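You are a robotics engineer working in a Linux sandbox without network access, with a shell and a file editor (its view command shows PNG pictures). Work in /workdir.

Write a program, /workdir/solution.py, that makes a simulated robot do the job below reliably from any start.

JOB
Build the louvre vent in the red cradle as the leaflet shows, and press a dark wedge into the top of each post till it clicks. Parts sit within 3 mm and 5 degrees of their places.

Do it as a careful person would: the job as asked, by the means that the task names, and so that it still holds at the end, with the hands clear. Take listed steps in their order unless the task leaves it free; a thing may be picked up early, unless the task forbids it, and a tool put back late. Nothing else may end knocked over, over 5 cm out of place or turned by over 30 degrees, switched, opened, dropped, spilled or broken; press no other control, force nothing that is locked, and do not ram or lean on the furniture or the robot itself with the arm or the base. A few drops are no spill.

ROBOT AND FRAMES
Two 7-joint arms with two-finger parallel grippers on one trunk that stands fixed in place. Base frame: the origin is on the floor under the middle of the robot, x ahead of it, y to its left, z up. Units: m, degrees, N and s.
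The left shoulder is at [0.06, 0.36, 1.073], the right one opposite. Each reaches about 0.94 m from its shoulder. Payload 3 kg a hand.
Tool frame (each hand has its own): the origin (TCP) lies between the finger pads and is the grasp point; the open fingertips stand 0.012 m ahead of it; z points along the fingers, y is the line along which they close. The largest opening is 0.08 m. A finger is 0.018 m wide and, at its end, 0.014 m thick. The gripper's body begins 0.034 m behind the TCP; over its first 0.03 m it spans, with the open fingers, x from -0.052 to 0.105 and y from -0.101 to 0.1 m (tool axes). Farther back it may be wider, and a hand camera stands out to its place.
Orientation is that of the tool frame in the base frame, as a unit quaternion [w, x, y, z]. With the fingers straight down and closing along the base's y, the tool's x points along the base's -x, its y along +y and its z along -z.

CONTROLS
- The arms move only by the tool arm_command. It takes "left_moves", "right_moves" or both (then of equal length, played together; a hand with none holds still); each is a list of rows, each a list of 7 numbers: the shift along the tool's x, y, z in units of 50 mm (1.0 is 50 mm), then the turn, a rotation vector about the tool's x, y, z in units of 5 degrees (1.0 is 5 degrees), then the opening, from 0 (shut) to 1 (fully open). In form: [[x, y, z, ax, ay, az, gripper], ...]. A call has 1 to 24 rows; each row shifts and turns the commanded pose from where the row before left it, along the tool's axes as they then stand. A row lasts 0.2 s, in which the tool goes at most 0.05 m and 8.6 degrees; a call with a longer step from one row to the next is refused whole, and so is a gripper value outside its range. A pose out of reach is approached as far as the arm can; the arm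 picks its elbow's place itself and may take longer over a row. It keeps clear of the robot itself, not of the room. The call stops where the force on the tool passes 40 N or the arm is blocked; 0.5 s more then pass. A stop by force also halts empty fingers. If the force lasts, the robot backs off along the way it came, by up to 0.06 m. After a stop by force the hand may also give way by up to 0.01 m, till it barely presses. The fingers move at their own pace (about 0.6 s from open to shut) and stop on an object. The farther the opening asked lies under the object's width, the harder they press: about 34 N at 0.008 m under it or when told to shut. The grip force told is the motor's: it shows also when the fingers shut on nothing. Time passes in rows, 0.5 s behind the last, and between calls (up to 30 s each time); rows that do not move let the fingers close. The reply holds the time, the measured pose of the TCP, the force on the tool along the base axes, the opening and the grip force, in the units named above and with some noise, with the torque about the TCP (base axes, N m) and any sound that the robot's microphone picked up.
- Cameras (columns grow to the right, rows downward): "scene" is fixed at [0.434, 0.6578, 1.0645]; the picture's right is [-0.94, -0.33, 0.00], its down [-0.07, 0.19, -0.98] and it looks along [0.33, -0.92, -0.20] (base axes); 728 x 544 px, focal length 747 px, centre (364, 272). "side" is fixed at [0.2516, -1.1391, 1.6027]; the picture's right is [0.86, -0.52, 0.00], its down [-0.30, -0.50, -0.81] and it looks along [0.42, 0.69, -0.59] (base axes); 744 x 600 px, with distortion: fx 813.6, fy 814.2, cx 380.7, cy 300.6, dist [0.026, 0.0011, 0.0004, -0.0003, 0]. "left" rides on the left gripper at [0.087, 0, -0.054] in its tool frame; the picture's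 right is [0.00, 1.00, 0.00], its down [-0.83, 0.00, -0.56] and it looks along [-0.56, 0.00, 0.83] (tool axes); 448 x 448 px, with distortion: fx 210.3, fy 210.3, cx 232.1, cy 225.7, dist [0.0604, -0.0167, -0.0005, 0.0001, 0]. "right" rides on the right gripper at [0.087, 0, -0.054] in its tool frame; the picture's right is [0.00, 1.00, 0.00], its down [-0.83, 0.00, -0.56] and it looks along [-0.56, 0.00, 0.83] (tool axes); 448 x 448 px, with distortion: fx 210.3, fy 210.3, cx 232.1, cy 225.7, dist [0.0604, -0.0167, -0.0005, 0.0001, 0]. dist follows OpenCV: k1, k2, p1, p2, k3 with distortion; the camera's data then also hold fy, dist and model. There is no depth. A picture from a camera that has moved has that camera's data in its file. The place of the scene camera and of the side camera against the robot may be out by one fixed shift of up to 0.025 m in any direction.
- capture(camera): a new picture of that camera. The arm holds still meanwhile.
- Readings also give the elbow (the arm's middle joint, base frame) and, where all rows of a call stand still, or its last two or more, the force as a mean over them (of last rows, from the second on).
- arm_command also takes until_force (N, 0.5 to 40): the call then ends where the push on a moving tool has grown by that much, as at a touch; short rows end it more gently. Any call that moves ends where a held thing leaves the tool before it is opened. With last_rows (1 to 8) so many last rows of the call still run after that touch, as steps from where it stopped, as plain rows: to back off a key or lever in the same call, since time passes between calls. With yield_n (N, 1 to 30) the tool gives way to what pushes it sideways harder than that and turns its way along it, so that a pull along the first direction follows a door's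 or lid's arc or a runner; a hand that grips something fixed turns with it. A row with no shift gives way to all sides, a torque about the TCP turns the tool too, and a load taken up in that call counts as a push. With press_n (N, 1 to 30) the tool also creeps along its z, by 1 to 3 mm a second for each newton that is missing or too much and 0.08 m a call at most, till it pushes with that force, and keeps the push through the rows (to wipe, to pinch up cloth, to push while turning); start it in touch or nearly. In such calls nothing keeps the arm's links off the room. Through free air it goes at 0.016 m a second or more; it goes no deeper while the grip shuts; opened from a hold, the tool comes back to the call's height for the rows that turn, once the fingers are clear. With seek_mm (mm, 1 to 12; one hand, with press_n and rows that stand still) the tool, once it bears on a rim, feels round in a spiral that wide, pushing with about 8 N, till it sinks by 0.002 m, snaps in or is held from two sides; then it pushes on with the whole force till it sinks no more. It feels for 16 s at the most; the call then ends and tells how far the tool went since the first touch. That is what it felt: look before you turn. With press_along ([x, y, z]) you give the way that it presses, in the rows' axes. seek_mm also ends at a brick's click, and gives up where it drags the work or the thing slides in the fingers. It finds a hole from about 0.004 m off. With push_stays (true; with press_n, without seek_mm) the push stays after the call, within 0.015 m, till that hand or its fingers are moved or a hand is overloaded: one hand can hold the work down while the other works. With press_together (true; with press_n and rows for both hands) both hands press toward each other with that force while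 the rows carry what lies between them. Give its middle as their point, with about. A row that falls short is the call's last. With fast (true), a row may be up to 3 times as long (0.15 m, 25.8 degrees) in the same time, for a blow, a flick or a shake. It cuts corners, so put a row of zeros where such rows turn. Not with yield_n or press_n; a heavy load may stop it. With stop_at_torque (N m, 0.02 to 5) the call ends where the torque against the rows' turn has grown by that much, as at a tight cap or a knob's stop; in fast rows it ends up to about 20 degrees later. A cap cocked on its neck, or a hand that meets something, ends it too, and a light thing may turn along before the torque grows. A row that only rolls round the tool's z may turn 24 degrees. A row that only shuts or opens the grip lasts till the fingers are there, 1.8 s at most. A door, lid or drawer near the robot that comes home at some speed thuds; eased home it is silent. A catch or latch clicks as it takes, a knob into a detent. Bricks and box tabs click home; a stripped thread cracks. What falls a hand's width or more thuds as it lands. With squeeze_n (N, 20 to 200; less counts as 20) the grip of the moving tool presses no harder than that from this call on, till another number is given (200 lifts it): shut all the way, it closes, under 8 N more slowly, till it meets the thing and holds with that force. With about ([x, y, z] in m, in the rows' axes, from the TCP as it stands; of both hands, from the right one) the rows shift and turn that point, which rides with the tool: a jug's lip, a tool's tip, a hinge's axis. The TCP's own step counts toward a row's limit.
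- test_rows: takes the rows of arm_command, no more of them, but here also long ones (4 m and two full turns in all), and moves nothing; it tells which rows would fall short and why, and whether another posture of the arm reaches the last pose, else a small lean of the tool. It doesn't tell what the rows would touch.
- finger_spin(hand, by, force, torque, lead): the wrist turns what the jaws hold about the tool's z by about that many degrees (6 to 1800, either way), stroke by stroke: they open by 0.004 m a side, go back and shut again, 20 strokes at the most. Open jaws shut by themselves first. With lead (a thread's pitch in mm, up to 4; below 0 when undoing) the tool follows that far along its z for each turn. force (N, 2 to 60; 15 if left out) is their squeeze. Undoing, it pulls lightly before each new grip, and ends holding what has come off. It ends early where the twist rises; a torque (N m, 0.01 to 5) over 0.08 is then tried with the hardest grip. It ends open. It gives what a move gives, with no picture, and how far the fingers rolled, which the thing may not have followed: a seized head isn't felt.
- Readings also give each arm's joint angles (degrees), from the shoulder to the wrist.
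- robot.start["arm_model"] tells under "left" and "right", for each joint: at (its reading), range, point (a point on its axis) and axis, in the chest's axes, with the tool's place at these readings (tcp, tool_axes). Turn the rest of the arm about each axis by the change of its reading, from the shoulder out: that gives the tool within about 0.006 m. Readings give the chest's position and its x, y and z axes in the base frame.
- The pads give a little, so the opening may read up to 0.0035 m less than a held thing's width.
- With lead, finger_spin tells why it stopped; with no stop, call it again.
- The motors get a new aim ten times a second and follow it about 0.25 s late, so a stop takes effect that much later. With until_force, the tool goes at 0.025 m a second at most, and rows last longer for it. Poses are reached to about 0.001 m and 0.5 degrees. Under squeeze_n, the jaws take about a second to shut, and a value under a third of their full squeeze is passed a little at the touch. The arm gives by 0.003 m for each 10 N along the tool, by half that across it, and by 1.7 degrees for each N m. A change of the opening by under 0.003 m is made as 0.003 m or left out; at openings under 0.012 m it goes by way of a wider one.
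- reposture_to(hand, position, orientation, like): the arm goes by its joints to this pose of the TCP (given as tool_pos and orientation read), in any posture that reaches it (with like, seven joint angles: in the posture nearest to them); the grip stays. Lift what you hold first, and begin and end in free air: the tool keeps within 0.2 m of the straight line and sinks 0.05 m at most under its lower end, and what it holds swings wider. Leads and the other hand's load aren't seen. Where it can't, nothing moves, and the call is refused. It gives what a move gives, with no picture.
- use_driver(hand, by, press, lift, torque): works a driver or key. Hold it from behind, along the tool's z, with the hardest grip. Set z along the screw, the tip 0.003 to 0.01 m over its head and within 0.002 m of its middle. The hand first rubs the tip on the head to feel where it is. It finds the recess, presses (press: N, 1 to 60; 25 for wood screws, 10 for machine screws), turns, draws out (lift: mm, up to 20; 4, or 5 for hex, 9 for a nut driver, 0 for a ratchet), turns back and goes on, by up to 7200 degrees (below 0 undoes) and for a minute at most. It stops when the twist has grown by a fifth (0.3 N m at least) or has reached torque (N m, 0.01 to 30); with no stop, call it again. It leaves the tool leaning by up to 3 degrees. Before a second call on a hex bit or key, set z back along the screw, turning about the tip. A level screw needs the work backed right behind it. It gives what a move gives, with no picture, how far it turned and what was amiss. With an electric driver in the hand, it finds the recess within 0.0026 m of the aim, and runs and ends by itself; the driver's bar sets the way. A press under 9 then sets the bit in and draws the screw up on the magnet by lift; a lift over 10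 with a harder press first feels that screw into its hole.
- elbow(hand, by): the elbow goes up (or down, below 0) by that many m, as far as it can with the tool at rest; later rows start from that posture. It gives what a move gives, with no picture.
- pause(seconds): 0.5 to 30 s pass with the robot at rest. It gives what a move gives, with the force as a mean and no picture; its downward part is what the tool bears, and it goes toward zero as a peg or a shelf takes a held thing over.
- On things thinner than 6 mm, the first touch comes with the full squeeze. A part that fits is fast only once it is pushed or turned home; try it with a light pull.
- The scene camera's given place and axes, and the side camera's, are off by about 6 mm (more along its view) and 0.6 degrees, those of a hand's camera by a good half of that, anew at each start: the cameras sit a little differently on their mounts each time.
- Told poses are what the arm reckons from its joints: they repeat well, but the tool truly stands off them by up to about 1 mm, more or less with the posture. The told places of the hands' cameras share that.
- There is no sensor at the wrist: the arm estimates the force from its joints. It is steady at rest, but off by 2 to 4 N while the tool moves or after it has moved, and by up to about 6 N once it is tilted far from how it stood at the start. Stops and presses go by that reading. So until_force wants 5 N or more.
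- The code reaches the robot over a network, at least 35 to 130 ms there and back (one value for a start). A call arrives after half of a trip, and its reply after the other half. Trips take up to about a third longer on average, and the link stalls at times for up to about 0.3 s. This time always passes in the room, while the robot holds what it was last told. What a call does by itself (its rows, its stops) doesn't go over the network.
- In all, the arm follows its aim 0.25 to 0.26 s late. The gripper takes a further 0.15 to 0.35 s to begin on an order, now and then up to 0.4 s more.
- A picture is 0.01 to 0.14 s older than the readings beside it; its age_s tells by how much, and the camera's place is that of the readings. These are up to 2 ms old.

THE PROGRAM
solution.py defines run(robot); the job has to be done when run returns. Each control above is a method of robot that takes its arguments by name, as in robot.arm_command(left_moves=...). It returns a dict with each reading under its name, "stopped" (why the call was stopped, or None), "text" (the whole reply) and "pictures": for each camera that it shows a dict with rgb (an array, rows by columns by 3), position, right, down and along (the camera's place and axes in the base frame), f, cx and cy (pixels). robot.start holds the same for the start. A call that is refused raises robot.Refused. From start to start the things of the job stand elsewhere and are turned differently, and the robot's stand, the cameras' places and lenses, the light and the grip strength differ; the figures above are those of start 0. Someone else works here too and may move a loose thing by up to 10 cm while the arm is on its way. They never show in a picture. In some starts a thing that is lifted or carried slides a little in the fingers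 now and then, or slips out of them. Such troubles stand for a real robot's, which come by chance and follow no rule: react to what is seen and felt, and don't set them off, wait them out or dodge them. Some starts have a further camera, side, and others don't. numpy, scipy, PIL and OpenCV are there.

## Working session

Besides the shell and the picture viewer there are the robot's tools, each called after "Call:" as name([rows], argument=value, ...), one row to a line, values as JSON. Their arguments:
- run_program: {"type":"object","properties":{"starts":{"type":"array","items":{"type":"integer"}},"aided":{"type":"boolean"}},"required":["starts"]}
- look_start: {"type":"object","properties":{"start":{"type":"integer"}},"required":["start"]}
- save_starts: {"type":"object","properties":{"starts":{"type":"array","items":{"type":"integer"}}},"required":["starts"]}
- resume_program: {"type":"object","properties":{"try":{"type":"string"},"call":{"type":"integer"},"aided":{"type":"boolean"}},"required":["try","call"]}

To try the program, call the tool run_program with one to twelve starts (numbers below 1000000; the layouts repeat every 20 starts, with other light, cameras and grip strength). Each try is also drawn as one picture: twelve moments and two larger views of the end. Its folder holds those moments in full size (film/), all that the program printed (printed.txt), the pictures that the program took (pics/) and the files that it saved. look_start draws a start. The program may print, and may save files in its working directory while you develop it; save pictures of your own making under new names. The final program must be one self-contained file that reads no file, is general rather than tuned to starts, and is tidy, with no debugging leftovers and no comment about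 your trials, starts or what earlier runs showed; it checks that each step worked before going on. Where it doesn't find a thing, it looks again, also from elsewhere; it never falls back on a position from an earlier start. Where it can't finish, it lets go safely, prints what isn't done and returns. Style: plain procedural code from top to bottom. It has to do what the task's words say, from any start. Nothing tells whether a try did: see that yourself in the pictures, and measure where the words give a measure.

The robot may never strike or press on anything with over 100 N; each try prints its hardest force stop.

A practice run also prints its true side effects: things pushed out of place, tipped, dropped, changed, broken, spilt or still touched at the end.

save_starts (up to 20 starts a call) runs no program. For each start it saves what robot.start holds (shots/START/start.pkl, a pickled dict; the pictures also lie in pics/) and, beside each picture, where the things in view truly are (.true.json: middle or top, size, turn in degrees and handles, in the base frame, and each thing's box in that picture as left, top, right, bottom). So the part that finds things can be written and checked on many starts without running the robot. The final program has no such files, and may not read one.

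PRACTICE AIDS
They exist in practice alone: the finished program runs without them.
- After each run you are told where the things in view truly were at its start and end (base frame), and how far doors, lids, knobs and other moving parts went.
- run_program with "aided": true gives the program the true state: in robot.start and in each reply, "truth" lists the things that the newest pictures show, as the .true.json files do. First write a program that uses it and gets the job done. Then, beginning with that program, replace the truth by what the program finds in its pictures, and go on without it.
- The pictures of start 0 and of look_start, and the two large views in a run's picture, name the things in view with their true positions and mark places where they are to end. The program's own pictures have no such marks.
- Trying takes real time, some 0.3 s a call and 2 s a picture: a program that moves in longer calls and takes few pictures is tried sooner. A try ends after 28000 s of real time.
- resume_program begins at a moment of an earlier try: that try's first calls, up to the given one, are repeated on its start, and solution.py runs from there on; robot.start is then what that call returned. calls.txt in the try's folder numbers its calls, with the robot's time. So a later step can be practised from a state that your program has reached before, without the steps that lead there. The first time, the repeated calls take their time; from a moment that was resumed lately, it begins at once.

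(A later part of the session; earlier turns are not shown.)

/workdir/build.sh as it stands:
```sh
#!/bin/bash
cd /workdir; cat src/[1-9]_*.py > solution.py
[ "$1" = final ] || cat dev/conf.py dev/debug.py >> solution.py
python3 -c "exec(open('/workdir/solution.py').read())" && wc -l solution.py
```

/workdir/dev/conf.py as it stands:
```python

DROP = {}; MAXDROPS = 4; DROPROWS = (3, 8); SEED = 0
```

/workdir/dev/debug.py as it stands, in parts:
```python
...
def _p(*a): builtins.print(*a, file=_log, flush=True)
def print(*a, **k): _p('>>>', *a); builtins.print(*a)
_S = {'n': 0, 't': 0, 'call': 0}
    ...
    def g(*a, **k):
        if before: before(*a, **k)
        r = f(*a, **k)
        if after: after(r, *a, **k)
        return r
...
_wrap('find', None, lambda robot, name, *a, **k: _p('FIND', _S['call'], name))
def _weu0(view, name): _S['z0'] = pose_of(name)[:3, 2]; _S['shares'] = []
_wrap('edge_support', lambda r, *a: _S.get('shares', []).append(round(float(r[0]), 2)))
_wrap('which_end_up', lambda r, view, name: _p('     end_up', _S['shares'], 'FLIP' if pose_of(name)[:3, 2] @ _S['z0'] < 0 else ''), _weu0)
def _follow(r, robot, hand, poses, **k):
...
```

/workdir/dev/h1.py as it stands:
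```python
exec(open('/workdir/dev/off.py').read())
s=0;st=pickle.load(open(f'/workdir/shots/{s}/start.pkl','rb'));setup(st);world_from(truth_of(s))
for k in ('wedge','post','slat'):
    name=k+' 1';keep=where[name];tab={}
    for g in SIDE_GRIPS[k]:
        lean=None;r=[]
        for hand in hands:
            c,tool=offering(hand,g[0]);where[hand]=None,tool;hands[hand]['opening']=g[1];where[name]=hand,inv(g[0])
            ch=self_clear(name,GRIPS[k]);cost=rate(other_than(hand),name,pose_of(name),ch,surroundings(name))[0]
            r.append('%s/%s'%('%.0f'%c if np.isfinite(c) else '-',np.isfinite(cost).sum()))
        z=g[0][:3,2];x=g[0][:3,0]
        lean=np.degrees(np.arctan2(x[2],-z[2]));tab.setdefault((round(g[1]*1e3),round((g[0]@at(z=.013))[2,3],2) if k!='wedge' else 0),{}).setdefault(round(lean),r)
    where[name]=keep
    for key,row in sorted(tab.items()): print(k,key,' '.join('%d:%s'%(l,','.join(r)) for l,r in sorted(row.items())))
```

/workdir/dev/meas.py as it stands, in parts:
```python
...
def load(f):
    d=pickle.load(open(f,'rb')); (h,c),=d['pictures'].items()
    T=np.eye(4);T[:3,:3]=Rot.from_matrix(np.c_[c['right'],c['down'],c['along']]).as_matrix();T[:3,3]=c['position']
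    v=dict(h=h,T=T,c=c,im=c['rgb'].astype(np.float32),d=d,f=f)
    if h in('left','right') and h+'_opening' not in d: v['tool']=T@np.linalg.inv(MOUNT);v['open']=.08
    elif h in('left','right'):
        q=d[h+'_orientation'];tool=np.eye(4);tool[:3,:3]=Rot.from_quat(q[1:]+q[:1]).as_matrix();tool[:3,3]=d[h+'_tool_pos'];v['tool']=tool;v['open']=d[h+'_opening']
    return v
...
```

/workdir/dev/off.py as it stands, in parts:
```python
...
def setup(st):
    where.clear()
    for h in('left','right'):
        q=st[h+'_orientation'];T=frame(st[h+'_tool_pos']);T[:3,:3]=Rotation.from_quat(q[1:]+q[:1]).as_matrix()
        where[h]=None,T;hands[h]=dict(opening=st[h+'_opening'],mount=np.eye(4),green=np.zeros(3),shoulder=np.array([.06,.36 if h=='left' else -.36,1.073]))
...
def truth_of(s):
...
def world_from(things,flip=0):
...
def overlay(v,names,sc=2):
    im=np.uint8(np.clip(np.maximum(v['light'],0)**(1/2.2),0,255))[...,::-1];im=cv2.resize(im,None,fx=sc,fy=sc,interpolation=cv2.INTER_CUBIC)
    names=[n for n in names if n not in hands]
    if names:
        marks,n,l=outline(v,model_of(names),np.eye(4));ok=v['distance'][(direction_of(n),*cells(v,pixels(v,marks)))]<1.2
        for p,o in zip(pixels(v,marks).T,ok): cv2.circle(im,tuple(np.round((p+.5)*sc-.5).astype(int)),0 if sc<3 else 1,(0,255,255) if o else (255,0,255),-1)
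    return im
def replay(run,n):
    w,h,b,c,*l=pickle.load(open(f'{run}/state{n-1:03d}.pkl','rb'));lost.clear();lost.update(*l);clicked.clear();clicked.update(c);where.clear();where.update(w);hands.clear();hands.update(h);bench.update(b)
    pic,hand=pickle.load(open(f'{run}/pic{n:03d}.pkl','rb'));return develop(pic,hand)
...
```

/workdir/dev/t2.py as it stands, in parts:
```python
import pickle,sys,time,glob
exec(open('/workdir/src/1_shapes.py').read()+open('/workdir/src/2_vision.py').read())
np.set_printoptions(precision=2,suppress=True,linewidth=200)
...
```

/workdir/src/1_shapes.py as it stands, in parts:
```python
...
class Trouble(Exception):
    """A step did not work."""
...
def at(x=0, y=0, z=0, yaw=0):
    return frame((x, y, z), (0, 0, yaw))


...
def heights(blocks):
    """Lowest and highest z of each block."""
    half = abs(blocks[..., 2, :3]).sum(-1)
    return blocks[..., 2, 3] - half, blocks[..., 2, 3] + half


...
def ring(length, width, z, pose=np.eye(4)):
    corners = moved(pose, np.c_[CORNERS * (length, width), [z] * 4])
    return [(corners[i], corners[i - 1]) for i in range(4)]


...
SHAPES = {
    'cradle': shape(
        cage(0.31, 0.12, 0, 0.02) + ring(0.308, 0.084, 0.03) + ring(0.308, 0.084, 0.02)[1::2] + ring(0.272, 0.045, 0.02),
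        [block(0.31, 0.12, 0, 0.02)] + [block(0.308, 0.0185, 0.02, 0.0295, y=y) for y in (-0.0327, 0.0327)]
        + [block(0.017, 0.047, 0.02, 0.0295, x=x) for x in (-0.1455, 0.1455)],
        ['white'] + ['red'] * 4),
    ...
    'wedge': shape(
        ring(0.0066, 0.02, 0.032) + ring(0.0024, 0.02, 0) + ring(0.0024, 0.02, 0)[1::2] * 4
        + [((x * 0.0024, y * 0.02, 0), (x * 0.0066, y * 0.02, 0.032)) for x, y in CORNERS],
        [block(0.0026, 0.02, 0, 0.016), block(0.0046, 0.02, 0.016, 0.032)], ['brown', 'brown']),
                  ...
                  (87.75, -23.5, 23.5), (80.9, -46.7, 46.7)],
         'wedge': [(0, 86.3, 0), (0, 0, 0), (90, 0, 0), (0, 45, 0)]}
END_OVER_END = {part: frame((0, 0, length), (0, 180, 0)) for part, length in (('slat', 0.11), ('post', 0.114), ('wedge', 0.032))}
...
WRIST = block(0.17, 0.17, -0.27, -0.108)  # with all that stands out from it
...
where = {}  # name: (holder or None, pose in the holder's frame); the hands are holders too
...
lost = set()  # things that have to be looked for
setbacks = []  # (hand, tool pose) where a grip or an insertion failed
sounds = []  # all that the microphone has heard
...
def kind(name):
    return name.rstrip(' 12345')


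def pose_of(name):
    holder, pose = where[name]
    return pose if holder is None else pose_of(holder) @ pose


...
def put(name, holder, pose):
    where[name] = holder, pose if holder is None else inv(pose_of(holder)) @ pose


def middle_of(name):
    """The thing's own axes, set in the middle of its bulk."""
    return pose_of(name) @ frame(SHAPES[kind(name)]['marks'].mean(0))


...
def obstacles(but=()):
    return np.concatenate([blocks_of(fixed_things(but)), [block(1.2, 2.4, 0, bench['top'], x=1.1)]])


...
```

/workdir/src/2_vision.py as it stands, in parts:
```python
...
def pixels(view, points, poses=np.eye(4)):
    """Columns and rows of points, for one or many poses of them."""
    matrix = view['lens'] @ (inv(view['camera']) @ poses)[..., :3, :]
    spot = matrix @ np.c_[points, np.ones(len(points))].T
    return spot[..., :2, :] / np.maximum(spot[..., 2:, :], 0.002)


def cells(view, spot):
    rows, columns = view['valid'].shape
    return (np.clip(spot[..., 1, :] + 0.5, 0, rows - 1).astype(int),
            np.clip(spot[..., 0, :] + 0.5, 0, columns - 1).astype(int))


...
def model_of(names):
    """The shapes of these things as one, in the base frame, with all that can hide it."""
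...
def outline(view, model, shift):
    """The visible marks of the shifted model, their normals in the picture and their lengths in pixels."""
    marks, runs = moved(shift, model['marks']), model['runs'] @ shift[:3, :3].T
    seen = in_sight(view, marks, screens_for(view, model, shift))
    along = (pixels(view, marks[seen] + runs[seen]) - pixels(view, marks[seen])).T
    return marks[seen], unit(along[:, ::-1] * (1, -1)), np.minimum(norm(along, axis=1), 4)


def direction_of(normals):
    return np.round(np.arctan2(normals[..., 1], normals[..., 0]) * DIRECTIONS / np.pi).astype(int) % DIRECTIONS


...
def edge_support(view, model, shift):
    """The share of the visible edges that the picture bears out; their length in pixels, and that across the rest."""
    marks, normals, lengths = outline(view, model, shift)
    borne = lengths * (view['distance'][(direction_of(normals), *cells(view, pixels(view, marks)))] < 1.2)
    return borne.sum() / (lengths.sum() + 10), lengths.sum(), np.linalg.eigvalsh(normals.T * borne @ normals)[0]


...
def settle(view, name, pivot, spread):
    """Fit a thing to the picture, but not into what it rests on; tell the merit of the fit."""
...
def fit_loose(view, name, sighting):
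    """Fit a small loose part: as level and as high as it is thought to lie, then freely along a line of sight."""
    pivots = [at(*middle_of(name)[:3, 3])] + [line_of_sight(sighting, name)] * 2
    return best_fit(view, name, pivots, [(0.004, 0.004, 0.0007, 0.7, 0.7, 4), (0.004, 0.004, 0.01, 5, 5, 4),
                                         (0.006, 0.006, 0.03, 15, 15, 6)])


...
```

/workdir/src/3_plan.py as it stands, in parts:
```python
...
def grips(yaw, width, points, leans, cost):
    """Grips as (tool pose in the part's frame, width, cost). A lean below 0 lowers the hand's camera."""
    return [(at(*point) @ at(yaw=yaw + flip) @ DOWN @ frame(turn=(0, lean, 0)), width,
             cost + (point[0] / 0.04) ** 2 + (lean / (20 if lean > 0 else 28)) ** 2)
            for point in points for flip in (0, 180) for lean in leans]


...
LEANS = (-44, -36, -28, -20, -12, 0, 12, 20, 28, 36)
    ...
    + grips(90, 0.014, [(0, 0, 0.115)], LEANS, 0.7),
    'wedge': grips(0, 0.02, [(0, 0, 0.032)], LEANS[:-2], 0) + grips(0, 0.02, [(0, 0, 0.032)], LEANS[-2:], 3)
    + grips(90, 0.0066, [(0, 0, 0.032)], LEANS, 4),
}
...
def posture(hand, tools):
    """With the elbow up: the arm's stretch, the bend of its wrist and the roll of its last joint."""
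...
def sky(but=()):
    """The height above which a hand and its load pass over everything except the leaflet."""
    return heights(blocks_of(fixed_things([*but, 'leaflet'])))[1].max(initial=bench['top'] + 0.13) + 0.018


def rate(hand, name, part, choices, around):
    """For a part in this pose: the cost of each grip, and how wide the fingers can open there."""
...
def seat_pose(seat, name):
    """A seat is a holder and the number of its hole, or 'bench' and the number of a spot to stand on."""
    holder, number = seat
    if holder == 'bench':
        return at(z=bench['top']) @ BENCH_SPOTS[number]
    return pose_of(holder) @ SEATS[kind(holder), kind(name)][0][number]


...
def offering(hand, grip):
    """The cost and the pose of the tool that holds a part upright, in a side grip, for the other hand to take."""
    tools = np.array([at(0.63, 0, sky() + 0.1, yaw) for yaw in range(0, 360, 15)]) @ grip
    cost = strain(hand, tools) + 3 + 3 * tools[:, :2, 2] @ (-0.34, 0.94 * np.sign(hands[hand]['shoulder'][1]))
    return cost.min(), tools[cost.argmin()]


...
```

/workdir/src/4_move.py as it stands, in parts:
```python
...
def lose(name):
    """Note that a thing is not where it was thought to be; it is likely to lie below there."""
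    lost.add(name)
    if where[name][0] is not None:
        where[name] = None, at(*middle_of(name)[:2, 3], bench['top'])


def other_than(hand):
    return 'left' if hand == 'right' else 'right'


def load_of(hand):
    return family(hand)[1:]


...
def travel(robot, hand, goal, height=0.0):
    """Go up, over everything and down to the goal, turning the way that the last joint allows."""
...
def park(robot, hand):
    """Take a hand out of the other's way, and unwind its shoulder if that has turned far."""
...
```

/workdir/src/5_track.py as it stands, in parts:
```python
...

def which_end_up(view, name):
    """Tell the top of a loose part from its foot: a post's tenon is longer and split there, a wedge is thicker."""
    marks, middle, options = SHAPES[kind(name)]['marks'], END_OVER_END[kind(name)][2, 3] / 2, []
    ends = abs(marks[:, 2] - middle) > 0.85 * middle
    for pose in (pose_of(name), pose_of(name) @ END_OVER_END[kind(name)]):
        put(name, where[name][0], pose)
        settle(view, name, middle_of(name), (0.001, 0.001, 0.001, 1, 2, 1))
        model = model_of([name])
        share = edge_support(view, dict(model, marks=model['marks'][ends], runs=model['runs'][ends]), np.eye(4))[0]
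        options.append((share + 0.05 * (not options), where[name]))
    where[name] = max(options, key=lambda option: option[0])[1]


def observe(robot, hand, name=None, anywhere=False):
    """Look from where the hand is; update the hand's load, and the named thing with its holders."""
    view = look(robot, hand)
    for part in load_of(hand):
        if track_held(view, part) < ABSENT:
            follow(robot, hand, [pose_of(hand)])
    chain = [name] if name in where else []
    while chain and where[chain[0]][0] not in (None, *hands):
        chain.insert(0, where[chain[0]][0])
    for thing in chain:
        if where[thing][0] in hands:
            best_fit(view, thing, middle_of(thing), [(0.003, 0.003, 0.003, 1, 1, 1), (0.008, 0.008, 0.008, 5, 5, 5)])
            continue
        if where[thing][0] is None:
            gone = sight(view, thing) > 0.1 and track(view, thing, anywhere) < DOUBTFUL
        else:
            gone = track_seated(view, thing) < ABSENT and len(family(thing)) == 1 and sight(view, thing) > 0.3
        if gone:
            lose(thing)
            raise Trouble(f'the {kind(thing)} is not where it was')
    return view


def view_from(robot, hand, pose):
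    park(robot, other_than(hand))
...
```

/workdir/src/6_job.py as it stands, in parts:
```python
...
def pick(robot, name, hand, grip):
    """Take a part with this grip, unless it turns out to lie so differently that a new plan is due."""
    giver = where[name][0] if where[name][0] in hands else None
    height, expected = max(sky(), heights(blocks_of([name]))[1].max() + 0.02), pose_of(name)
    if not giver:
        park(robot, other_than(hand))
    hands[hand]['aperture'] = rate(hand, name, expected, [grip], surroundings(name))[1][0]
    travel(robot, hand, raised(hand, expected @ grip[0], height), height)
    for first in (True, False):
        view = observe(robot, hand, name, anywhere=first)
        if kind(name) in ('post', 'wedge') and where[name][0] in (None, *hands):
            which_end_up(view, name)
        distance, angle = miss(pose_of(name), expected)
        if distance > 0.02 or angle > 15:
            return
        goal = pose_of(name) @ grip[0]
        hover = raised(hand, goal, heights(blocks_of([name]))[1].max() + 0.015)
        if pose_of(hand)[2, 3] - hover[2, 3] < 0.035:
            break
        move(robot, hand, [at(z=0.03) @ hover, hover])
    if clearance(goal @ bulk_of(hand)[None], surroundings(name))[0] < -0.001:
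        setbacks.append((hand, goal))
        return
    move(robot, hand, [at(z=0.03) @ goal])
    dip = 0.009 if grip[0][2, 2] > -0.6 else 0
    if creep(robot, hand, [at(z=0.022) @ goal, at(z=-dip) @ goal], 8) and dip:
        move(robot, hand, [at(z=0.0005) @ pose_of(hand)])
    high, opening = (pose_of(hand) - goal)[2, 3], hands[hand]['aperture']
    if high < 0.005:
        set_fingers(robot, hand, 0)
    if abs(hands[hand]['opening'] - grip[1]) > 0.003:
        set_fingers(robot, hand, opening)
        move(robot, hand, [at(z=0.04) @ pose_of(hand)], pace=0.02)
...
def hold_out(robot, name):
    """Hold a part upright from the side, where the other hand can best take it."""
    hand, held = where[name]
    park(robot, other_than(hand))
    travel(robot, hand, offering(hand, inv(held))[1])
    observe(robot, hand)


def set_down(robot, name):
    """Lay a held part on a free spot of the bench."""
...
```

```bash
cd /workdir && cat > dev/r1.py <<'EOF'
exec(open('/workdir/dev/off.py').read())
for s in map(int,sys.argv[1:]):
    st=pickle.load(open(f'/workdir/shots/{s}/start.pkl','rb'));setup(st);T=truth_of(s);world_from(T)
    where['bottom rail']='cradle',at(z=.02);where['top rail']='bottom rail',at(z=.106)
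    for n in list(where):
        if kind(n) in('slat','post'): del where[n]
    leans=(-60,-52,-44,-36,-28,0,28,36,44,52,60,68)
    print('layout',s,'leaflet' in where,leans)
    for seat in [('top rail',0),('top rail',1),('rack',0),('rack',1)]:
        for h in hands:
            out=[]
            for l in leans:
                ch=grips(0,.02,[(0,0,.032)],[l],0);tools=seat_pose(seat,'wedge 1')@np.array([g[0] for g in ch])
                p=np.array(posture(h,tools));i=p[0].argmin();c=rate(h,'wedge 1',seat_pose(seat,'wedge 1'),ch,obstacles(['wedge 1','wedge 2']))[0]
                out.append('%3.0f/%3.0f/%4.0f%s'%(p[0,i]*1e3,p[1,i],p[2,i],'*' if np.isfinite(c).any() else ' '))
            if min(int(o[:3]) for o in out)<740: print(seat[0][:2],seat[1],h[0],' '.join(out))
EOF
python3 dev/r1.py 18 8 5
```

```text
layout 18 False (-60, -52, -44, -36, -28, 0, 28, 36, 44, 52, 60, 68)
to 0 l 635/ 17/ -86  627/ 14/ -50* 634/ 12/ -43* 646/ 19/ -39* 661/ 29/ -29* 744/ 81/ -17  661/ 29/-209  646/ 19/-219  634/ 12/-223  627/ 14/ 130  635/ 17/  94  647/ 21/  53 
to 0 r 643/ 66/ 120  642/ 61/ 115  642/ 58/ 109* 643/ 55/ 102* 646/ 54/  95* 669/ 62/  71* 646/ 54/ -85* 643/ 55/ -78* 642/ 58/ -71* 642/ 61/ -65* 643/ 66/ -60  645/ 71/ -56 
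to 1 r 699/ 55/ 102  702/ 54/  95  707/ 54/  86  713/ 58/  78  722/ 66/  69  771/ 81/  56  722/ 66/-111  713/ 58/-102  707/ 54/ -94* 702/ 54/ -85* 699/ 55/ -78  698/ 58/ -71 
ra 0 l 623/ 64/-133  618/ 57/-129  614/ 51/-123  611/ 46/-116* 609/ 42/-108* 619/ 43/ -73* 609/ 42/  72* 611/ 46/  64* 614/ 51/  57* 618/ 57/  51* 623/ 64/  47  629/ 70/  43 
ra 0 r 699/ 49/-111  700/ 46/-102  702/ 44/ -93  706/ 45/ -84  713/ 50/ -73  758/ 72/ 127  713/ 50/ 107  706/ 45/  96* 702/ 44/  87* 700/ 46/  78  699/ 49/  69  700/ 54/  62 
ra 1 l 628/ 61/-132  624/ 55/-127  621/ 49/-120  619/ 45/-113  619/ 41/-104  635/ 46/ -69* 619/ 41/  76* 619/ 45/  67* 621/ 49/  60* 624/ 55/  53* 628/ 61/  48  633/ 68/  44 
ra 1 r 680/ 51/-118  680/ 47/-110  681/ 44/-101  684/ 43/ -92* 689/ 44/ -82* 729/ 72/ 124  689/ 44/  98* 684/ 43/  88* 681/ 44/  79  680/ 47/  70  680/ 51/  62  682/ 57/  56 
layout 8 False (-60, -52, -44, -36, -28, 0, 28, 36, 44, 52, 60, 68)
to 0 r 548/ 58/-129  548/ 52/-123* 548/ 47/-115* 549/ 43/-106* 551/ 41/ -96* 581/ 50/ -63* 551/ 41/  84* 549/ 43/  74* 548/ 47/  65* 548/ 52/  57* 548/ 58/  51  550/ 64/  46 
to 1 r 633/ 45/-114  635/ 41/-104  639/ 39/ -93  645/ 40/ -83  654/ 43/ -72* 710/ 73/ -48* 654/ 43/ 108* 645/ 40/  97* 639/ 39/  87* 635/ 41/  76* 633/ 45/  66  632/ 50/  58 
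ra 0 l 624/ 66/-134  617/ 60/-130  612/ 53/-125  608/ 48/-119* 605/ 44/-111* 610/ 42/ -76* 605/ 44/  69* 608/ 48/  61* 612/ 53/  55* 617/ 60/  50* 624/ 66/  46  631/ 73/  43 
ra 0 r 719/ 50/ -99  721/ 49/ -91  725/ 50/ -83  731/ 52/ -75  739/ 55/ -67  788/ 72/ 129  739/ 55/ 113  731/ 52/ 105  725/ 50/  97  721/ 49/  89  719/ 50/  81  720/ 52/  73 
ra 1 l 626/ 63/-133  621/ 57/-128  617/ 51/-123  614/ 46/-116  613/ 42/-107  624/ 44/ -72* 613/ 42/  73* 614/ 46/  64* 617/ 51/  57* 621/ 57/  52* 626/ 63/  47  632/ 70/  44 
ra 1 r 699/ 50/-111  700/ 46/-103  702/ 45/ -94  706/ 46/ -84* 712/ 50/ -74  757/ 72/ 127  712/ 50/ 106  706/ 46/  96* 702/ 45/  86  700/ 46/  77  699/ 50/  69  700/ 54/  62 
layout 5 False (-60, -52, -44, -36, -28, 0, 28, 36, 44, 52, 60, 68)
to 0 r 668/ 15/ -24  670/  9/ -11  677/ 12/ -26  688/ 24/ -19  704/ 38/ -14* 790/ 81/-189  704/ 38/-194* 688/ 24/-199* 677/ 12/-206  670/  9/-191  668/ 15/-204  674/ 19/ 114 
to 1 r 511/ 23/-154  516/ 14/-129* 476/ 15/ -66* 468/ 10/ -26  484/  8/ -25* 569/ 48/-192* 484/  8/-205* 468/ 10/-206* 476/ 15/ 114  516/ 14/  51* 511/ 23/  26  493/ 34/  17 
ra 0 l 666/ 76/-131  658/ 70/-129  650/ 63/-126  643/ 58/-121* 637/ 52/-116* 629/ 45/ -87* 637/ 52/  64* 643/ 58/  59* 650/ 63/  54* 658/ 70/  51* 666/ 76/  49  676/ 83/  48 
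ra 0 r 731/ 41/ -95  733/ 41/ -84  738/ 42/ -74  745/ 46/ -65  755/ 51/ -58  813/ 72/-222  755/ 51/ 122  745/ 46/ 115  738/ 42/ 106  733/ 41/  96  731/ 41/  85  731/ 42/  74 
ra 1 l 660/ 73/-131  653/ 66/-128  646/ 60/-124  640/ 55/-119  636/ 50/-113  634/ 45/ -83* 636/ 50/  67* 640/ 55/  61* 646/ 60/  56* 653/ 66/  52* 660/ 73/  49  668/ 79/  47 
ra 1 r 702/ 41/-106  704/ 38/ -95  707/ 38/ -84  713/ 41/ -72  721/ 51/ -61  776/ 72/-224  721/ 51/ 119  713/ 41/ 108  707/ 38/  96* 704/ 38/  85* 702/ 41/  74  702/ 45/  64 
```

```bash
cd /workdir && sed -n '/^PICK 388/,/look 413/p' runs/016_start58/log.txt | grep -E "look|fit wedge|end_up|PICK|INSERT" | cut -c1-140; python3 dev/zoom.py /tmp/a.png "wedge 2" 56 3 2 016_start58:391 016_start58:393 016_start58:401 016_start58:403 016_start58:412 016_start58:494
```

```text
PICK 388 t=816 wedge 2 left w20 lean 90 x-13 z8 [0.6700 -0.0144 0.7411|-97.1 40.3 103.6]
   look 391 left t=824 faint 25
     fit wedge 2     0.78 (e0.82 c0.62 L173) d [-2.2 -0.8  0. ] mm [-0.  -0.  -1.9] deg
     end_up [0.79, 0.56, 0.8, 0.57] 
   look 393 left t=826 faint 23
     fit wedge 2     0.63 (e0.65 c0.78 L285) d [ 0.9 -1.3  0. ] mm [ 0.  -0.1 -0.4] deg
     end_up [0.69, 0.56, 0.73, 0.59] 
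   look 401 left t=841 faint 33
     fit wedge 2     0.71 (e0.74 c0.89 L197) d [ 0.5 -0.1 -0.4] mm [ 0.  -4.8  0. ] deg
PICK 401 t=841 wedge 2 right w20 lean -12 x0 z32 [0.6298 0.0001 1.0073|3.1 4.1 -74.2]
   look 403 right t=845 faint 26
     fit wedge 2     0.65 (e0.68 c0.99 L190) d [-1.2  0.7  1.5] mm [-0.   3.3 -0.3] deg
     end_up [0.68, 0.6, 0.6, 0.46] 
INSERT 408 t=853 wedge 2 ('top rail', 0)
   look 412 right t=867 faint 18
     fit wedge 2     0.59 (e0.61 c0.93 L266) d [-0.2 -0.2  3.3] mm [-0.   2.9 -0. ] deg
   look 413 right t=867 faint 18
```

View /tmp/a.png

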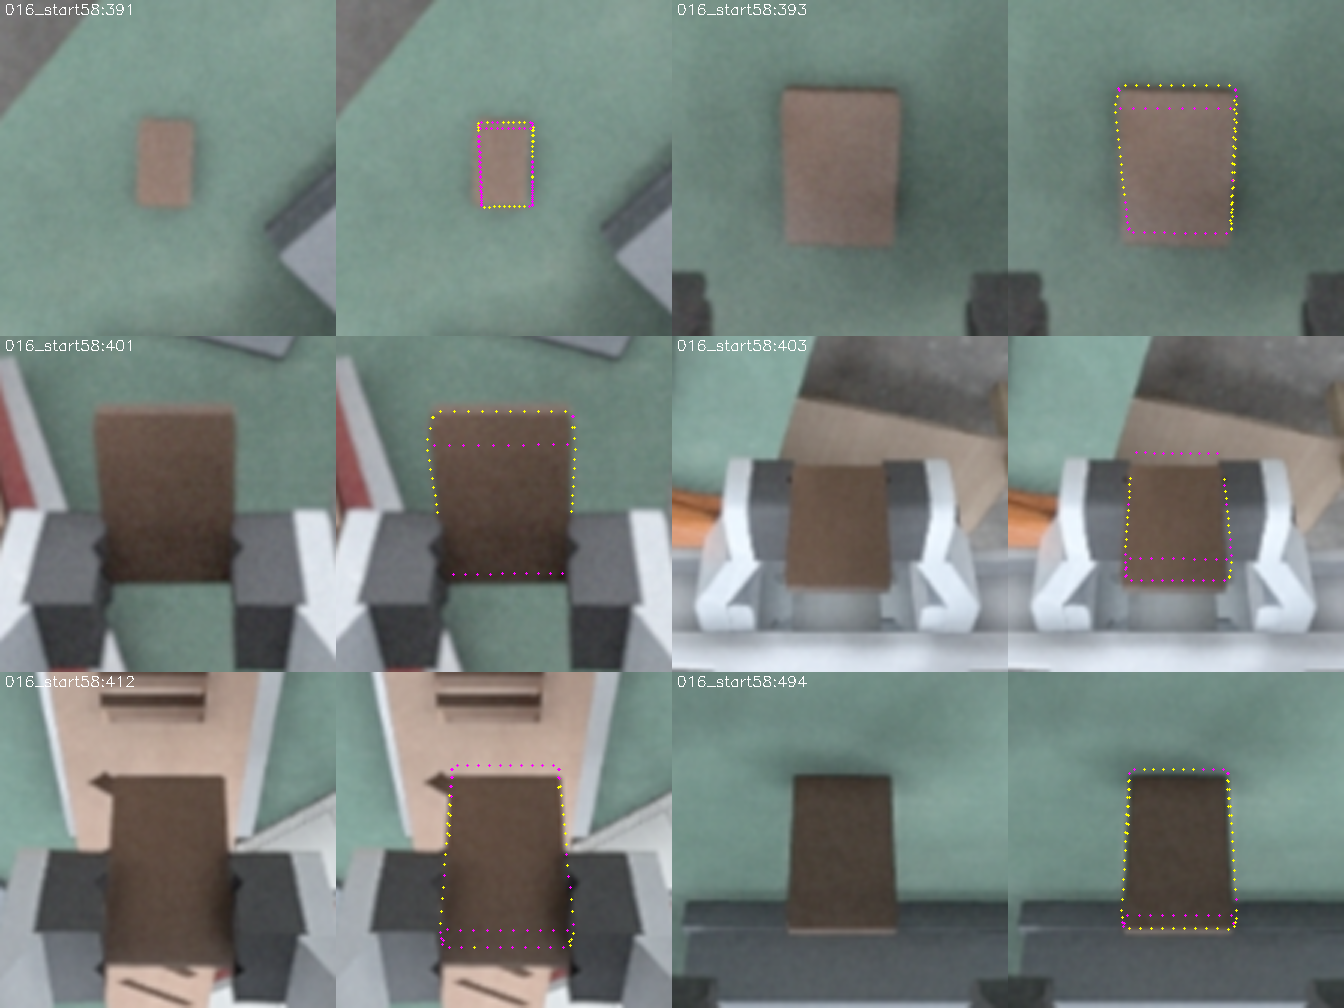

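```bash
cd /workdir && grep -l "wedge has slipped" runs/*/printed.txt | tr '\n' ' '; echo; cat > dev/w1.py <<'EOF'
# gather looks at wedges that are loose or in a side grip, with truth
exec(open('/workdir/dev/off.py').read())
out=[]
for run in sorted(glob.glob('/workdir/runs/01[2-9]_*')):
    ns=sorted(int(f[-7:-4]) for f in glob.glob(run+'/truth[0-9][0-9][0-9].pkl'))
    for n,m in zip(ns,ns[1:]):
        try: w0=pickle.load(open(f'{run}/state{n-1:03d}.pkl','rb'))[0];w1=pickle.load(open(f'{run}/state{m-1:03d}.pkl','rb'))[0]
        except Exception: continue
        where.clear();where.update(w0)
        for name in [k for k in w0 if kind(k)=='wedge']:
            h=w0[name][0]
            if h is None or h in('left','right') and inv(w0[name][1])[2,2]>-.6:
                P=pose_of(name);c=(P@at(z=.016))[:3,3];T=[t for t in pickle.load(open(f'{run}/truth{n:03d}.pkl','rb')) if t['name']=='dark wedge' and norm(c-t['centre'])<.008]
                if T:
                    pic,hand=pickle.load(open(f'{run}/pic{n:03d}.pkl','rb'));d=norm(c-pic['position'])
                    if d<.25: out.append((run[-11:],n,name,h,hand,round(d,2),round(np.degrees(np.arccos(P[2,2]))),T[0]['tilt'],T[0]['yaw'],round(np.degrees(np.arctan2(P[1,2],P[0,2])))))
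for o in out: print(*o)
pickle.dump(out,open('/tmp/w1.pkl','wb'))
t=T[0] if T else None
EOF
python3 dev/w1.py | cut -c1-90 | head -90; grep -h -m1 -A22 '"dark wedge"' shots/0/pics/*left.true.json | tr -d ' \n' | cut -c1-300
```

```text
runs/011_start24/printed.txt runs/013_start33/printed.txt runs/014_start39/printed.txt 
{"time_s":0.0,"things":[{"name":"redventcradle","centre":[0.732,-0.197,0.755],"size":[0.31,0.12,0.03],"yaw":-159.0,"tilt":0,"foot_top_z":[0.74,0.77],"box":[-1,224,87,316]},{"name":"darkbottomrail","centre":[0.705,-0.459,0.76],"size":[0.27,0.044,0.026],"yaw":-13.0,"tilt":10,"foot_top_z":[0.74,0.78]},/workdir/dev/w1.py:16: RuntimeWarning: invalid value encountered in arccos
  if d<.25: out.append((run[-11:],n,name,h,hand,round(d,2),round(np.degrees(np.arccos(P[2,2]))),T[0]['tilt'],T[0]['yaw'],round(np.degrees(np.arctan2(P[1,2],P[0,2])))))
Traceback (most recent call last):
  File "/workdir/dev/w1.py", line 16, in <module>
    if d<.25: out.append((run[-11:],n,name,h,hand,round(d,2),round(np.degrees(np.arccos(P[2,2]))),T[0]['tilt'],T[0]['yaw'],round(np.degrees(np.arctan2(P[1,2],P[0,2])))))
                                                             ~~~~~^^^^^^^^^^^^^^^^^^^^^^^^^^^^^^^
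ValueError: cannot convert float NaN to integer
```

```bash
cd /workdir && sed -i 's/np.arccos(P\[2,2\])/np.arccos(np.clip(P[2,2],-1,1))/' dev/w1.py && python3 dev/w1.py | cut -c1-90 | sed 's/_start/:/; s/wedge /w/' | awk '{printf "%s%s", $0, (NR%2?"   |   ":"\n")}' | head -50; python3 -c "
import json,glob
for t in json.load(open(glob.glob('/workdir/shots/0/pics/*left.true.json')[0]))['things']:
    if 'wedge' in t['name']: print(t)"
```

```text
014:35 333 w1 None left 0.13 93 86 0.0 180   |   014:35 340 w1 left left 0.11 0 179 -75.0 133
014:35 371 w1 None left 0.13 86 86 105.0 104   |   014:35 379 w1 left left 0.11 0 1 -75.0 -152
014:35 412 w1 None left 0.13 86 86 -73.0 -73   |   014:35 419 w1 left left 0.12 0 1 -75.0 111
014:35 421 w1 left right 0.14 0 1 -75.0 118   |   014:38 356 w2 None left 0.24 86 86 -48.0 -48
014:38 358 w2 None left 0.13 86 86 -48.0 -47   |   014:38 365 w2 left left 0.12 0 1 -75.0 -52
014:38 368 w2 left right 0.13 2 1 -75.0 103   |   014:38 371 w2 left left 0.11 0 1 -76.0 96
014:38 373 w2 left right 0.14 5 1 -76.0 105   |   014:38 520 w2 None left 0.25 86 86 -180.0 -178
014:38 522 w2 None left 0.13 86 86 -180.0 -179   |   014:38 529 w2 left left 0.11 0 179 105.0 105
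014:38 531 w2 left right 0.12 2 179 105.0 -77   |   014:38 534 w2 left left 0.12 0 3 108.0 176
014:38 565 w2 None left 0.25 86 86 106.0 -78   |   014:38 567 w2 None left 0.24 94 86 106.0 105
014:38 569 w2 None left 0.11 94 86 106.0 106   |   014:38 577 w2 left left 0.1 0 174 105.0 52
014:38 579 w2 left right 0.12 1 174 105.0 100   |   014:38 640 w2 None left 0.25 86 86 -90.0 -90
014:38 642 w2 None left 0.13 86 86 -90.0 -90   |   014:38 649 w2 left left 0.12 0 1 -75.0 -91
014:38 651 w2 left right 0.12 2 0 -75.0 109   |   014:39 245 w1 None left 0.24 86 86 -95.0 -93
014:39 247 w1 None left 0.13 86 86 -95.0 -95   |   014:39 265 w1 None left 0.24 86 86 -95.0 -92
014:39 267 w1 None left 0.13 86 86 -95.0 -95   |   014:39 274 w1 left left 0.11 0 1 -75.0 157
014:39 276 w1 left right 0.13 1 1 -75.0 -89   |   014:45 281 w1 None left 0.14 0 0 0.0 0
014:45 284 w1 None right 0.24 0 0 0.0 14   |   014:45 286 w1 None right 0.13 1 0 0.0 -5
014:45 316 w2 None left 0.14 0 0 0.0 0   |   014:45 319 w2 None right 0.22 0 0 0.0 20
014:45 321 w2 None right 0.12 0 0 0.0 151   |   016:58 391 w2 None left 0.25 86 86 -48.0 135
016:58 393 w2 None left 0.12 86 86 -48.0 133   |   016:58 401 w2 left left 0.1 0 173 -74.0 116
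016:58 403 w2 left right 0.13 5 173 -74.0 -74   |   016:58 494 w2 None right 0.12 0 180 180.0 0
016:58 496 w2 None right 0.2 5 180 180.0 -2   |   {'name': 'dark wedge', 'centre': [0.705, 0.086, 0.773], 'size': [0.007, 0.02, 0.032], 'yaw': -86.0, 'tilt': 0, 'foot_top_z': [0.757, 0.789], 'box': [137, 247, 148, 264]}
{'name': 'dark wedge', 'centre': [0.708, 0.037, 0.773], 'size': [0.007, 0.02, 0.032], 'yaw': -86.0, 'tilt': 0, 'foot_top_z': [0.757, 0.789], 'box': [108, 249, 121, 265]}
```

```bash
cd /workdir && cat > dev/w2.py <<'EOF'
exec(open('/workdir/dev/off.py').read())
S=[o for o in pickle.load(open('/tmp/w1.pkl','rb')) if o[5]<.15 and not(o[3] is None and o[6]<20)]
ims=[]
for o in S:
    v=replay('/workdir/runs/'+o[0],o[1]);h=44
    c=np.clip(pixels(v,middle_of(o[2])[None,:3,3])[:,0].round().astype(int),h,447-h)
    raw=np.uint8(np.clip(np.maximum(v['light'],0)**(1/2.2)/255,0,1)**.7*255)[...,::-1][c[1]-h:c[1]+h,c[0]-h:c[0]+h]
    raw=cv2.resize(raw,None,fx=2,fy=2,interpolation=cv2.INTER_CUBIC)
    cv2.putText(raw,'%s:%d t%d'%(o[0][-2:],o[1],o[7]),(4,14),0,.45,(255,255,255),1);ims.append(raw)
while len(ims)%8: ims.append(np.zeros_like(ims[0]))
cv2.imwrite('/tmp/a.png',np.vstack([np.hstack(ims[i:i+8]) for i in range(0,len(ims),8)]))
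EOF
python3 dev/w2.py
```

```text
(no output)
```

View /tmp/a.png

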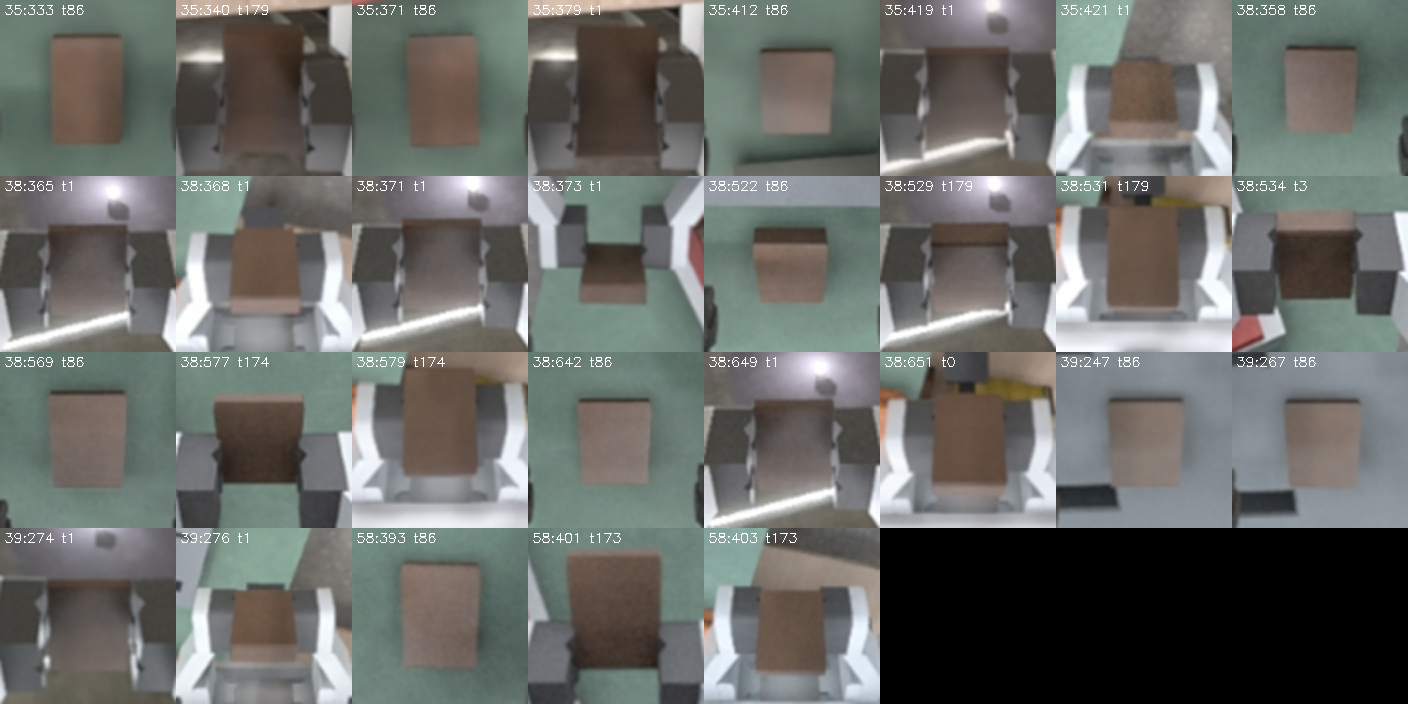

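```bash
cd /workdir && python3 - <<'EOF'
def sub(f,a,b):
    s=open(f).read();assert s.count(a)==1,(f,a,s.count(a));open(f,'w').write(s.replace(a,b))
sub('src/1_shapes.py'," + ring(0.0024, 0.02, 0)[1::2] * 4\n","\n")
EOF
cat > dev/w3.py <<'EOF'
exec(open('/workdir/dev/off.py').read())
S=[o for o in pickle.load(open('/tmp/w1.pkl','rb')) if o[5]<.15 and not(o[3] is None and o[6]<20)]
def score(view,name,spread):
    marks=SHAPES['wedge']['marks'];ends=abs(marks[:,2]-.016)>.0159
    settle(view,name,middle_of(name),spread);m=model_of([name]);m=dict(m,marks=m['marks'][ends],runs=m['runs'][ends])
    mk,nn,l=outline(view,m,np.eye(4));off=view['distance'][(direction_of(nn),*cells(view,pixels(view,mk)))]
    return edge_support(view,m,np.eye(4))[0],(l/(1+(off/1.2)**2)).sum()/l.sum()
for o in S:
    v=replay('/workdir/runs/'+o[0],o[1]);name=o[2];h=where[name][0]
    if h is None:
        fit_loose(v,name,v);thick=(v['camera'][:3,3]-middle_of(name)[:3,3])@pose_of(name)[:3,2]>0;right=thick==(o[1]==522)
    else: right=o[7]<90
    P=pose_of(name);out=[]
    for start in (P,P@END_OVER_END['wedge']) if right else (P@END_OVER_END['wedge'],P):
        put(name,h,start);out+=score(v,name,(.002,.002,.002,1,6,1))
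    print(o[0][-2:],o[1],h,o[4],'believed' if right else 'flipped ',np.round(out,2),'margins %.2f %.2f'%(out[0]-out[2],out[1]-out[3]))
EOF
python3 dev/w3.py
```

```text
35 333 None left believed [0.81 0.75 0.85 0.92] margins -0.04 -0.17
35 340 left left flipped  [0.24 0.32 0.36 0.43] margins -0.12 -0.12
35 371 None left believed [0.76 0.75 0.79 0.77] margins -0.02 -0.02
35 379 left left believed [0.66 0.62 0.53 0.53] margins 0.13 0.09
35 412 None left believed [0.88 0.91 0.51 0.52] margins 0.37 0.40
35 419 left left believed [0.62 0.65 0.53 0.53] margins 0.09 0.12
35 421 left right believed [0.76 0.74 0.68 0.69] margins 0.08 0.05
38 358 None left believed [0.84 0.89 0.65 0.68] margins 0.19 0.21
38 365 left left believed [0.55 0.66 0.42 0.39] margins 0.13 0.27
38 368 left right believed [0.78 0.69 0.75 0.77] margins 0.03 -0.08
38 371 left left believed [0.64 0.62 0.49 0.5 ] margins 0.15 0.12
38 373 left right believed [0.82 0.86 0.54 0.62] margins 0.28 0.24
38 522 None left flipped  [0.83 0.72 0.72 0.74] margins 0.11 -0.03
38 529 left left flipped  [0.7  0.79 0.69 0.66] margins 0.01 0.14
38 531 left right flipped  [0.84 0.77 0.56 0.53] margins 0.28 0.24
38 534 left left believed [0.85 0.71 0.63 0.64] margins 0.22 0.07
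38 569 None left flipped  [0.88 0.84 0.77 0.77] margins 0.11 0.07
38 577 left left flipped  [0.81 0.75 0.55 0.51] margins 0.26 0.24
38 579 left right flipped  [0.6  0.69 0.59 0.64] margins 0.01 0.05
38 642 None left believed [0.88 0.89 0.74 0.68] margins 0.14 0.21
38 649 left left believed [0.54 0.58 0.44 0.51] margins 0.10 0.07
38 651 left right believed [0.4  0.46 0.27 0.4 ] margins 0.13 0.07
39 247 None left believed [0.84 0.89 0.75 0.81] margins 0.09 0.07
39 267 None left believed [0.77 0.64 0.75 0.73] margins 0.02 -0.09
39 274 left left believed [0.68 0.69 0.56 0.61] margins 0.11 0.09
39 276 left right believed [0.74 0.77 0.46 0.57] margins 0.28 0.20
58 393 None left flipped  [0.85 0.88 0.58 0.63] margins 0.27 0.26
58 401 left left flipped  [0.82 0.66 0.67 0.48] margins 0.15 0.18
58 403 left right flipped  [0.51 0.56 0.58 0.56] margins -0.07 0.00
```

```bash
cd /workdir && python3 - <<'EOF'
def sub(f,a,b):
    s=open(f).read();assert s.count(a)==1,(f,a,s.count(a));open(f,'w').write(s.replace(a,b))
s=open('src/5_track.py').read()
a=s.index("def which_end_up");b=s.index("def observe")
s=s[:a]+'''def which_end_up(view, name):
    """Weigh up which end of a stray part is its top: a post's tenon is longer and split there, a wedge is thicker."""
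    holder, pose = where[name]
    if holder not in (None, *hands) or end_for_end.get(name, 1) > 0.4:
        end_for_end.pop(name, None)
        return
    marks, middle, shares = SHAPES[kind(name)]['marks'], END_OVER_END[kind(name)][2, 3] / 2, []
    ends = abs(marks[:, 2] - middle) > middle * (0.85 if kind(name) == 'post' else 0.99)
    for turn in (np.eye(4), END_OVER_END[kind(name)]):
        where[name] = holder, pose @ turn
        settle(view, name, middle_of(name), (0.002, 0.002, 0.002, 1, 6 if kind(name) == 'wedge' else 2, 1))
        model = model_of([name])
        shares.append(edge_support(view, dict(model, marks=model['marks'][ends], runs=model['runs'][ends]), np.eye(4))[0])
    evidence = end_for_end[name] + shares[0] - shares[1]
    end_for_end[name] = abs(evidence)
    if evidence > 0:
        where[name] = holder, pose


'''+s[b:]
s=s.replace("""            raise Trouble(f'the {kind(thing)} is not where it was')
    return view
""","""            raise Trouble(f'the {kind(thing)} is not where it was')
    for part in load_of(hand) + chain[-1:]:
        which_end_up(view, part)
    return view
""")
open('src/5_track.py','w').write(s)
sub('src/1_shapes.py',"setbacks = []","end_for_end = {}  # stray posts and wedges: the evidence so far that their top is where it is thought to be\nsetbacks = []")
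sub('src/1_shapes.py',"(0, 0, 0), (90, 0, 0), (0, 45, 0)]}","(0, 0, 0), (0, 180, 0), (90, 0, 0), (0, 45, 0)]}")
sub('src/4_move.py',"    lost.add(name)\n","    lost.add(name)\n    if kind(name) in ('post', 'wedge'):\n        end_for_end[name] = 0\n")
sub('src/6_job.py',"""        view = observe(robot, hand, name, anywhere=first)
        if kind(name) in ('post', 'wedge') and where[name][0] in (None, *hands):
            which_end_up(view, name)
""","""        observe(robot, hand, name, anywhere=first)
""")
sub('src/6_job.py',"""        setbacks.append((hand, goal))
        raise Trouble(f'the fingers did not""","""        setbacks.append((hand, goal))
        if where[name][0] is None:
            lose(name)
        raise Trouble(f'the fingers did not""")
sub('src/6_job.py',"""    hand, held = where[name]
    park(robot, other_than(hand))
    travel(robot, hand, offering(hand, inv(held))[1])
    observe(robot, hand)
""","""    hand, held = where[name]
    cost, tool = offering(hand, inv(held))
    if np.isfinite(cost):
        park(robot, other_than(hand))
        travel(robot, hand, tool)
        observe(robot, hand)
""")
sub('src/3_plan.py',"""    tools = np.array([at(0.63, 0, sky() + 0.1, yaw) for yaw in range(0, 360, 15)]) @ grip
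""","""    height = sky() + max(0.1, -heights(grip @ WRIST)[0] - 0.05)
    tools = np.array([at(0.63, 0, height, yaw) for yaw in range(0, 360, 15)]) @ grip
""")
sub('src/3_plan.py',"""    'wedge': grips(0, 0.02, [(0, 0, 0.032)], LEANS[:-2], 0) + grips(0, 0.02, [(0, 0, 0.032)], LEANS[-2:], 3)
    + grips(90, 0.0066, [(0, 0, 0.032)], LEANS, 4),""","""    'wedge': grips(0, 0.02, [(0, 0, 0.032)], LEANS + (44, 52), 0) + grips(90, 0.0066, [(0, 0, 0.032)], LEANS, 25),""")
sub('dev/debug.py',"def _weu0(view, name): _S['z0'] = pose_of(name)[:3, 2]; _S['shares'] = []","def _weu0(view, name): _S['z0'] = pose_of(name)[:3, 2]; _S['shares'] = []")
sub('dev/debug.py',"lambda r, view, name: _p('     end_up', _S['shares'],","lambda r, view, name: _S['shares'] and _p('     end_up', _S['shares'], round(end_for_end[name], 2),")
EOF
python3 dev/h1.py | cut -c1-230 | sed 's/np.float64//; s/,[0-9-]*\/[0-9]*//g' | head -6
(python3 dev/t6.py 0 1 2 3 4 5 6 7 8 9 > /tmp/o1 & python3 dev/t6.py 10 11 12 13 14 15 16 17 18 19 > /tmp/o2; wait; cat /tmp/o1 /tmp/o2 | awk '/^--/{printf "%s ",$2;next}{n=split($0,a,"|");print a[3] "|" a[5]}' | cut -c1-200)
```

```text
wedge (4, 0) -120:1/32 -105:0/32 -90:0/14 -75:0/5 75:0/1 90:0/4 105:0/9 120:0/14 135:1/31
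wedge (20, 0) -120:1/34 -105:0/33 -90:0/15 -75:0/5 75:0/1 90:0/5 105:0/11 120:0/16 135:1/33
post (26, (0.02)) 135:1/44
post (26, (0.03)) -120:1/42 -105:0/45 -90:0/45 -75:0/17 -60:1/9 75:0/8 90:0/13 105:0/30 120:0/42
post (26, (0.04)) -45:1/4 135:1/42
post (26, (0.05)) -120:1/43 -105:0/45 -90:0/45 -75:0/13 -60:1/8 75:0/5 90:0/10 105:0/14 120:0/43
0  R22/-12(2) R14/-20(4) | R20/-12(2) R20/+0(1) 
1  R44/+0(1) R44/-20(2) | R20/+0(1) L20/+0(1) 
2  R44/+0(1) L44/+0(1) | R20/-12(2) L20/+0(1) 
3  L44/-90(12)>air+R44/+20(5) L44/-12(1) | R20/-20(3) L20/+0(2) 
4  R44/+0(2) L44/+0(1) | R20/-12(2) L20/+0(1) 
5  L44/+90(16)>air+R22/+28(8) L44/+0(8)>ra1+R44/-12(3) | R20/+52(30)>to0+R20/+28(7) L20/+0(24)>ra1+R20/+52(18) 
6  R22/+28(9) L44/+0(1) | R20/-28(7) L20/+0(1) 
7  R44/+12(3) L44/-12(1) | R20/-12(2) L20/-12(2) 
8  L44/-90(10)>air+R22/-12(2) R44/-12(2) | R20/+36(10) L20/+0(14)>ra1+R20/-36(8) 
9  R44/-12(3) L44/+0(1) | L20/+0(7)>to1+R20/+0(1) L20/+0(1) 
10  L44/-90(10)>air+R22/-12(2) R44/+0(1) | R20/-12(2) R20/-20(3) 
11  R14/-28(6) L44/+0(1) | L20/+36(9) L20/+0(1) 
12  L44/-90(10)>air+R44/+0(1) L44/-75(10)>air+R44/+0(1) | R20/+0(1) R20/+0(1) 
13  L44/-75(11)>air+R22/-12(3) R44/+0(1) | R20/-12(2) L20/-12(2) 
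14  R22/+28(9) L44/+0(1) | R20/-20(4) L20/+0(1) 
15  L44/-90(9)>air+R44/+0(1) R14/-20(5) | L20/+0(7)>to0+R20/+0(1) L20/+0(1) 
16  R22/-20(7) R44/-12(2) | R20/-20(2) R20/+0(1) 
17  L44/-75(10)>air+R44/+0(1) L44/+0(1) | R20/-20(3) L20/+0(1) 
18  L44/-90(12)>air+R14/-28(6) R44/-12(1) | R20/+44(13) L20/-12(2) 
19  R44/+0(1) R14/-28(5) | R20/+0(1) R20/-12(2) 
```

```bash
cd /workdir && ./build.sh
```

```text
1575 solution.py
```

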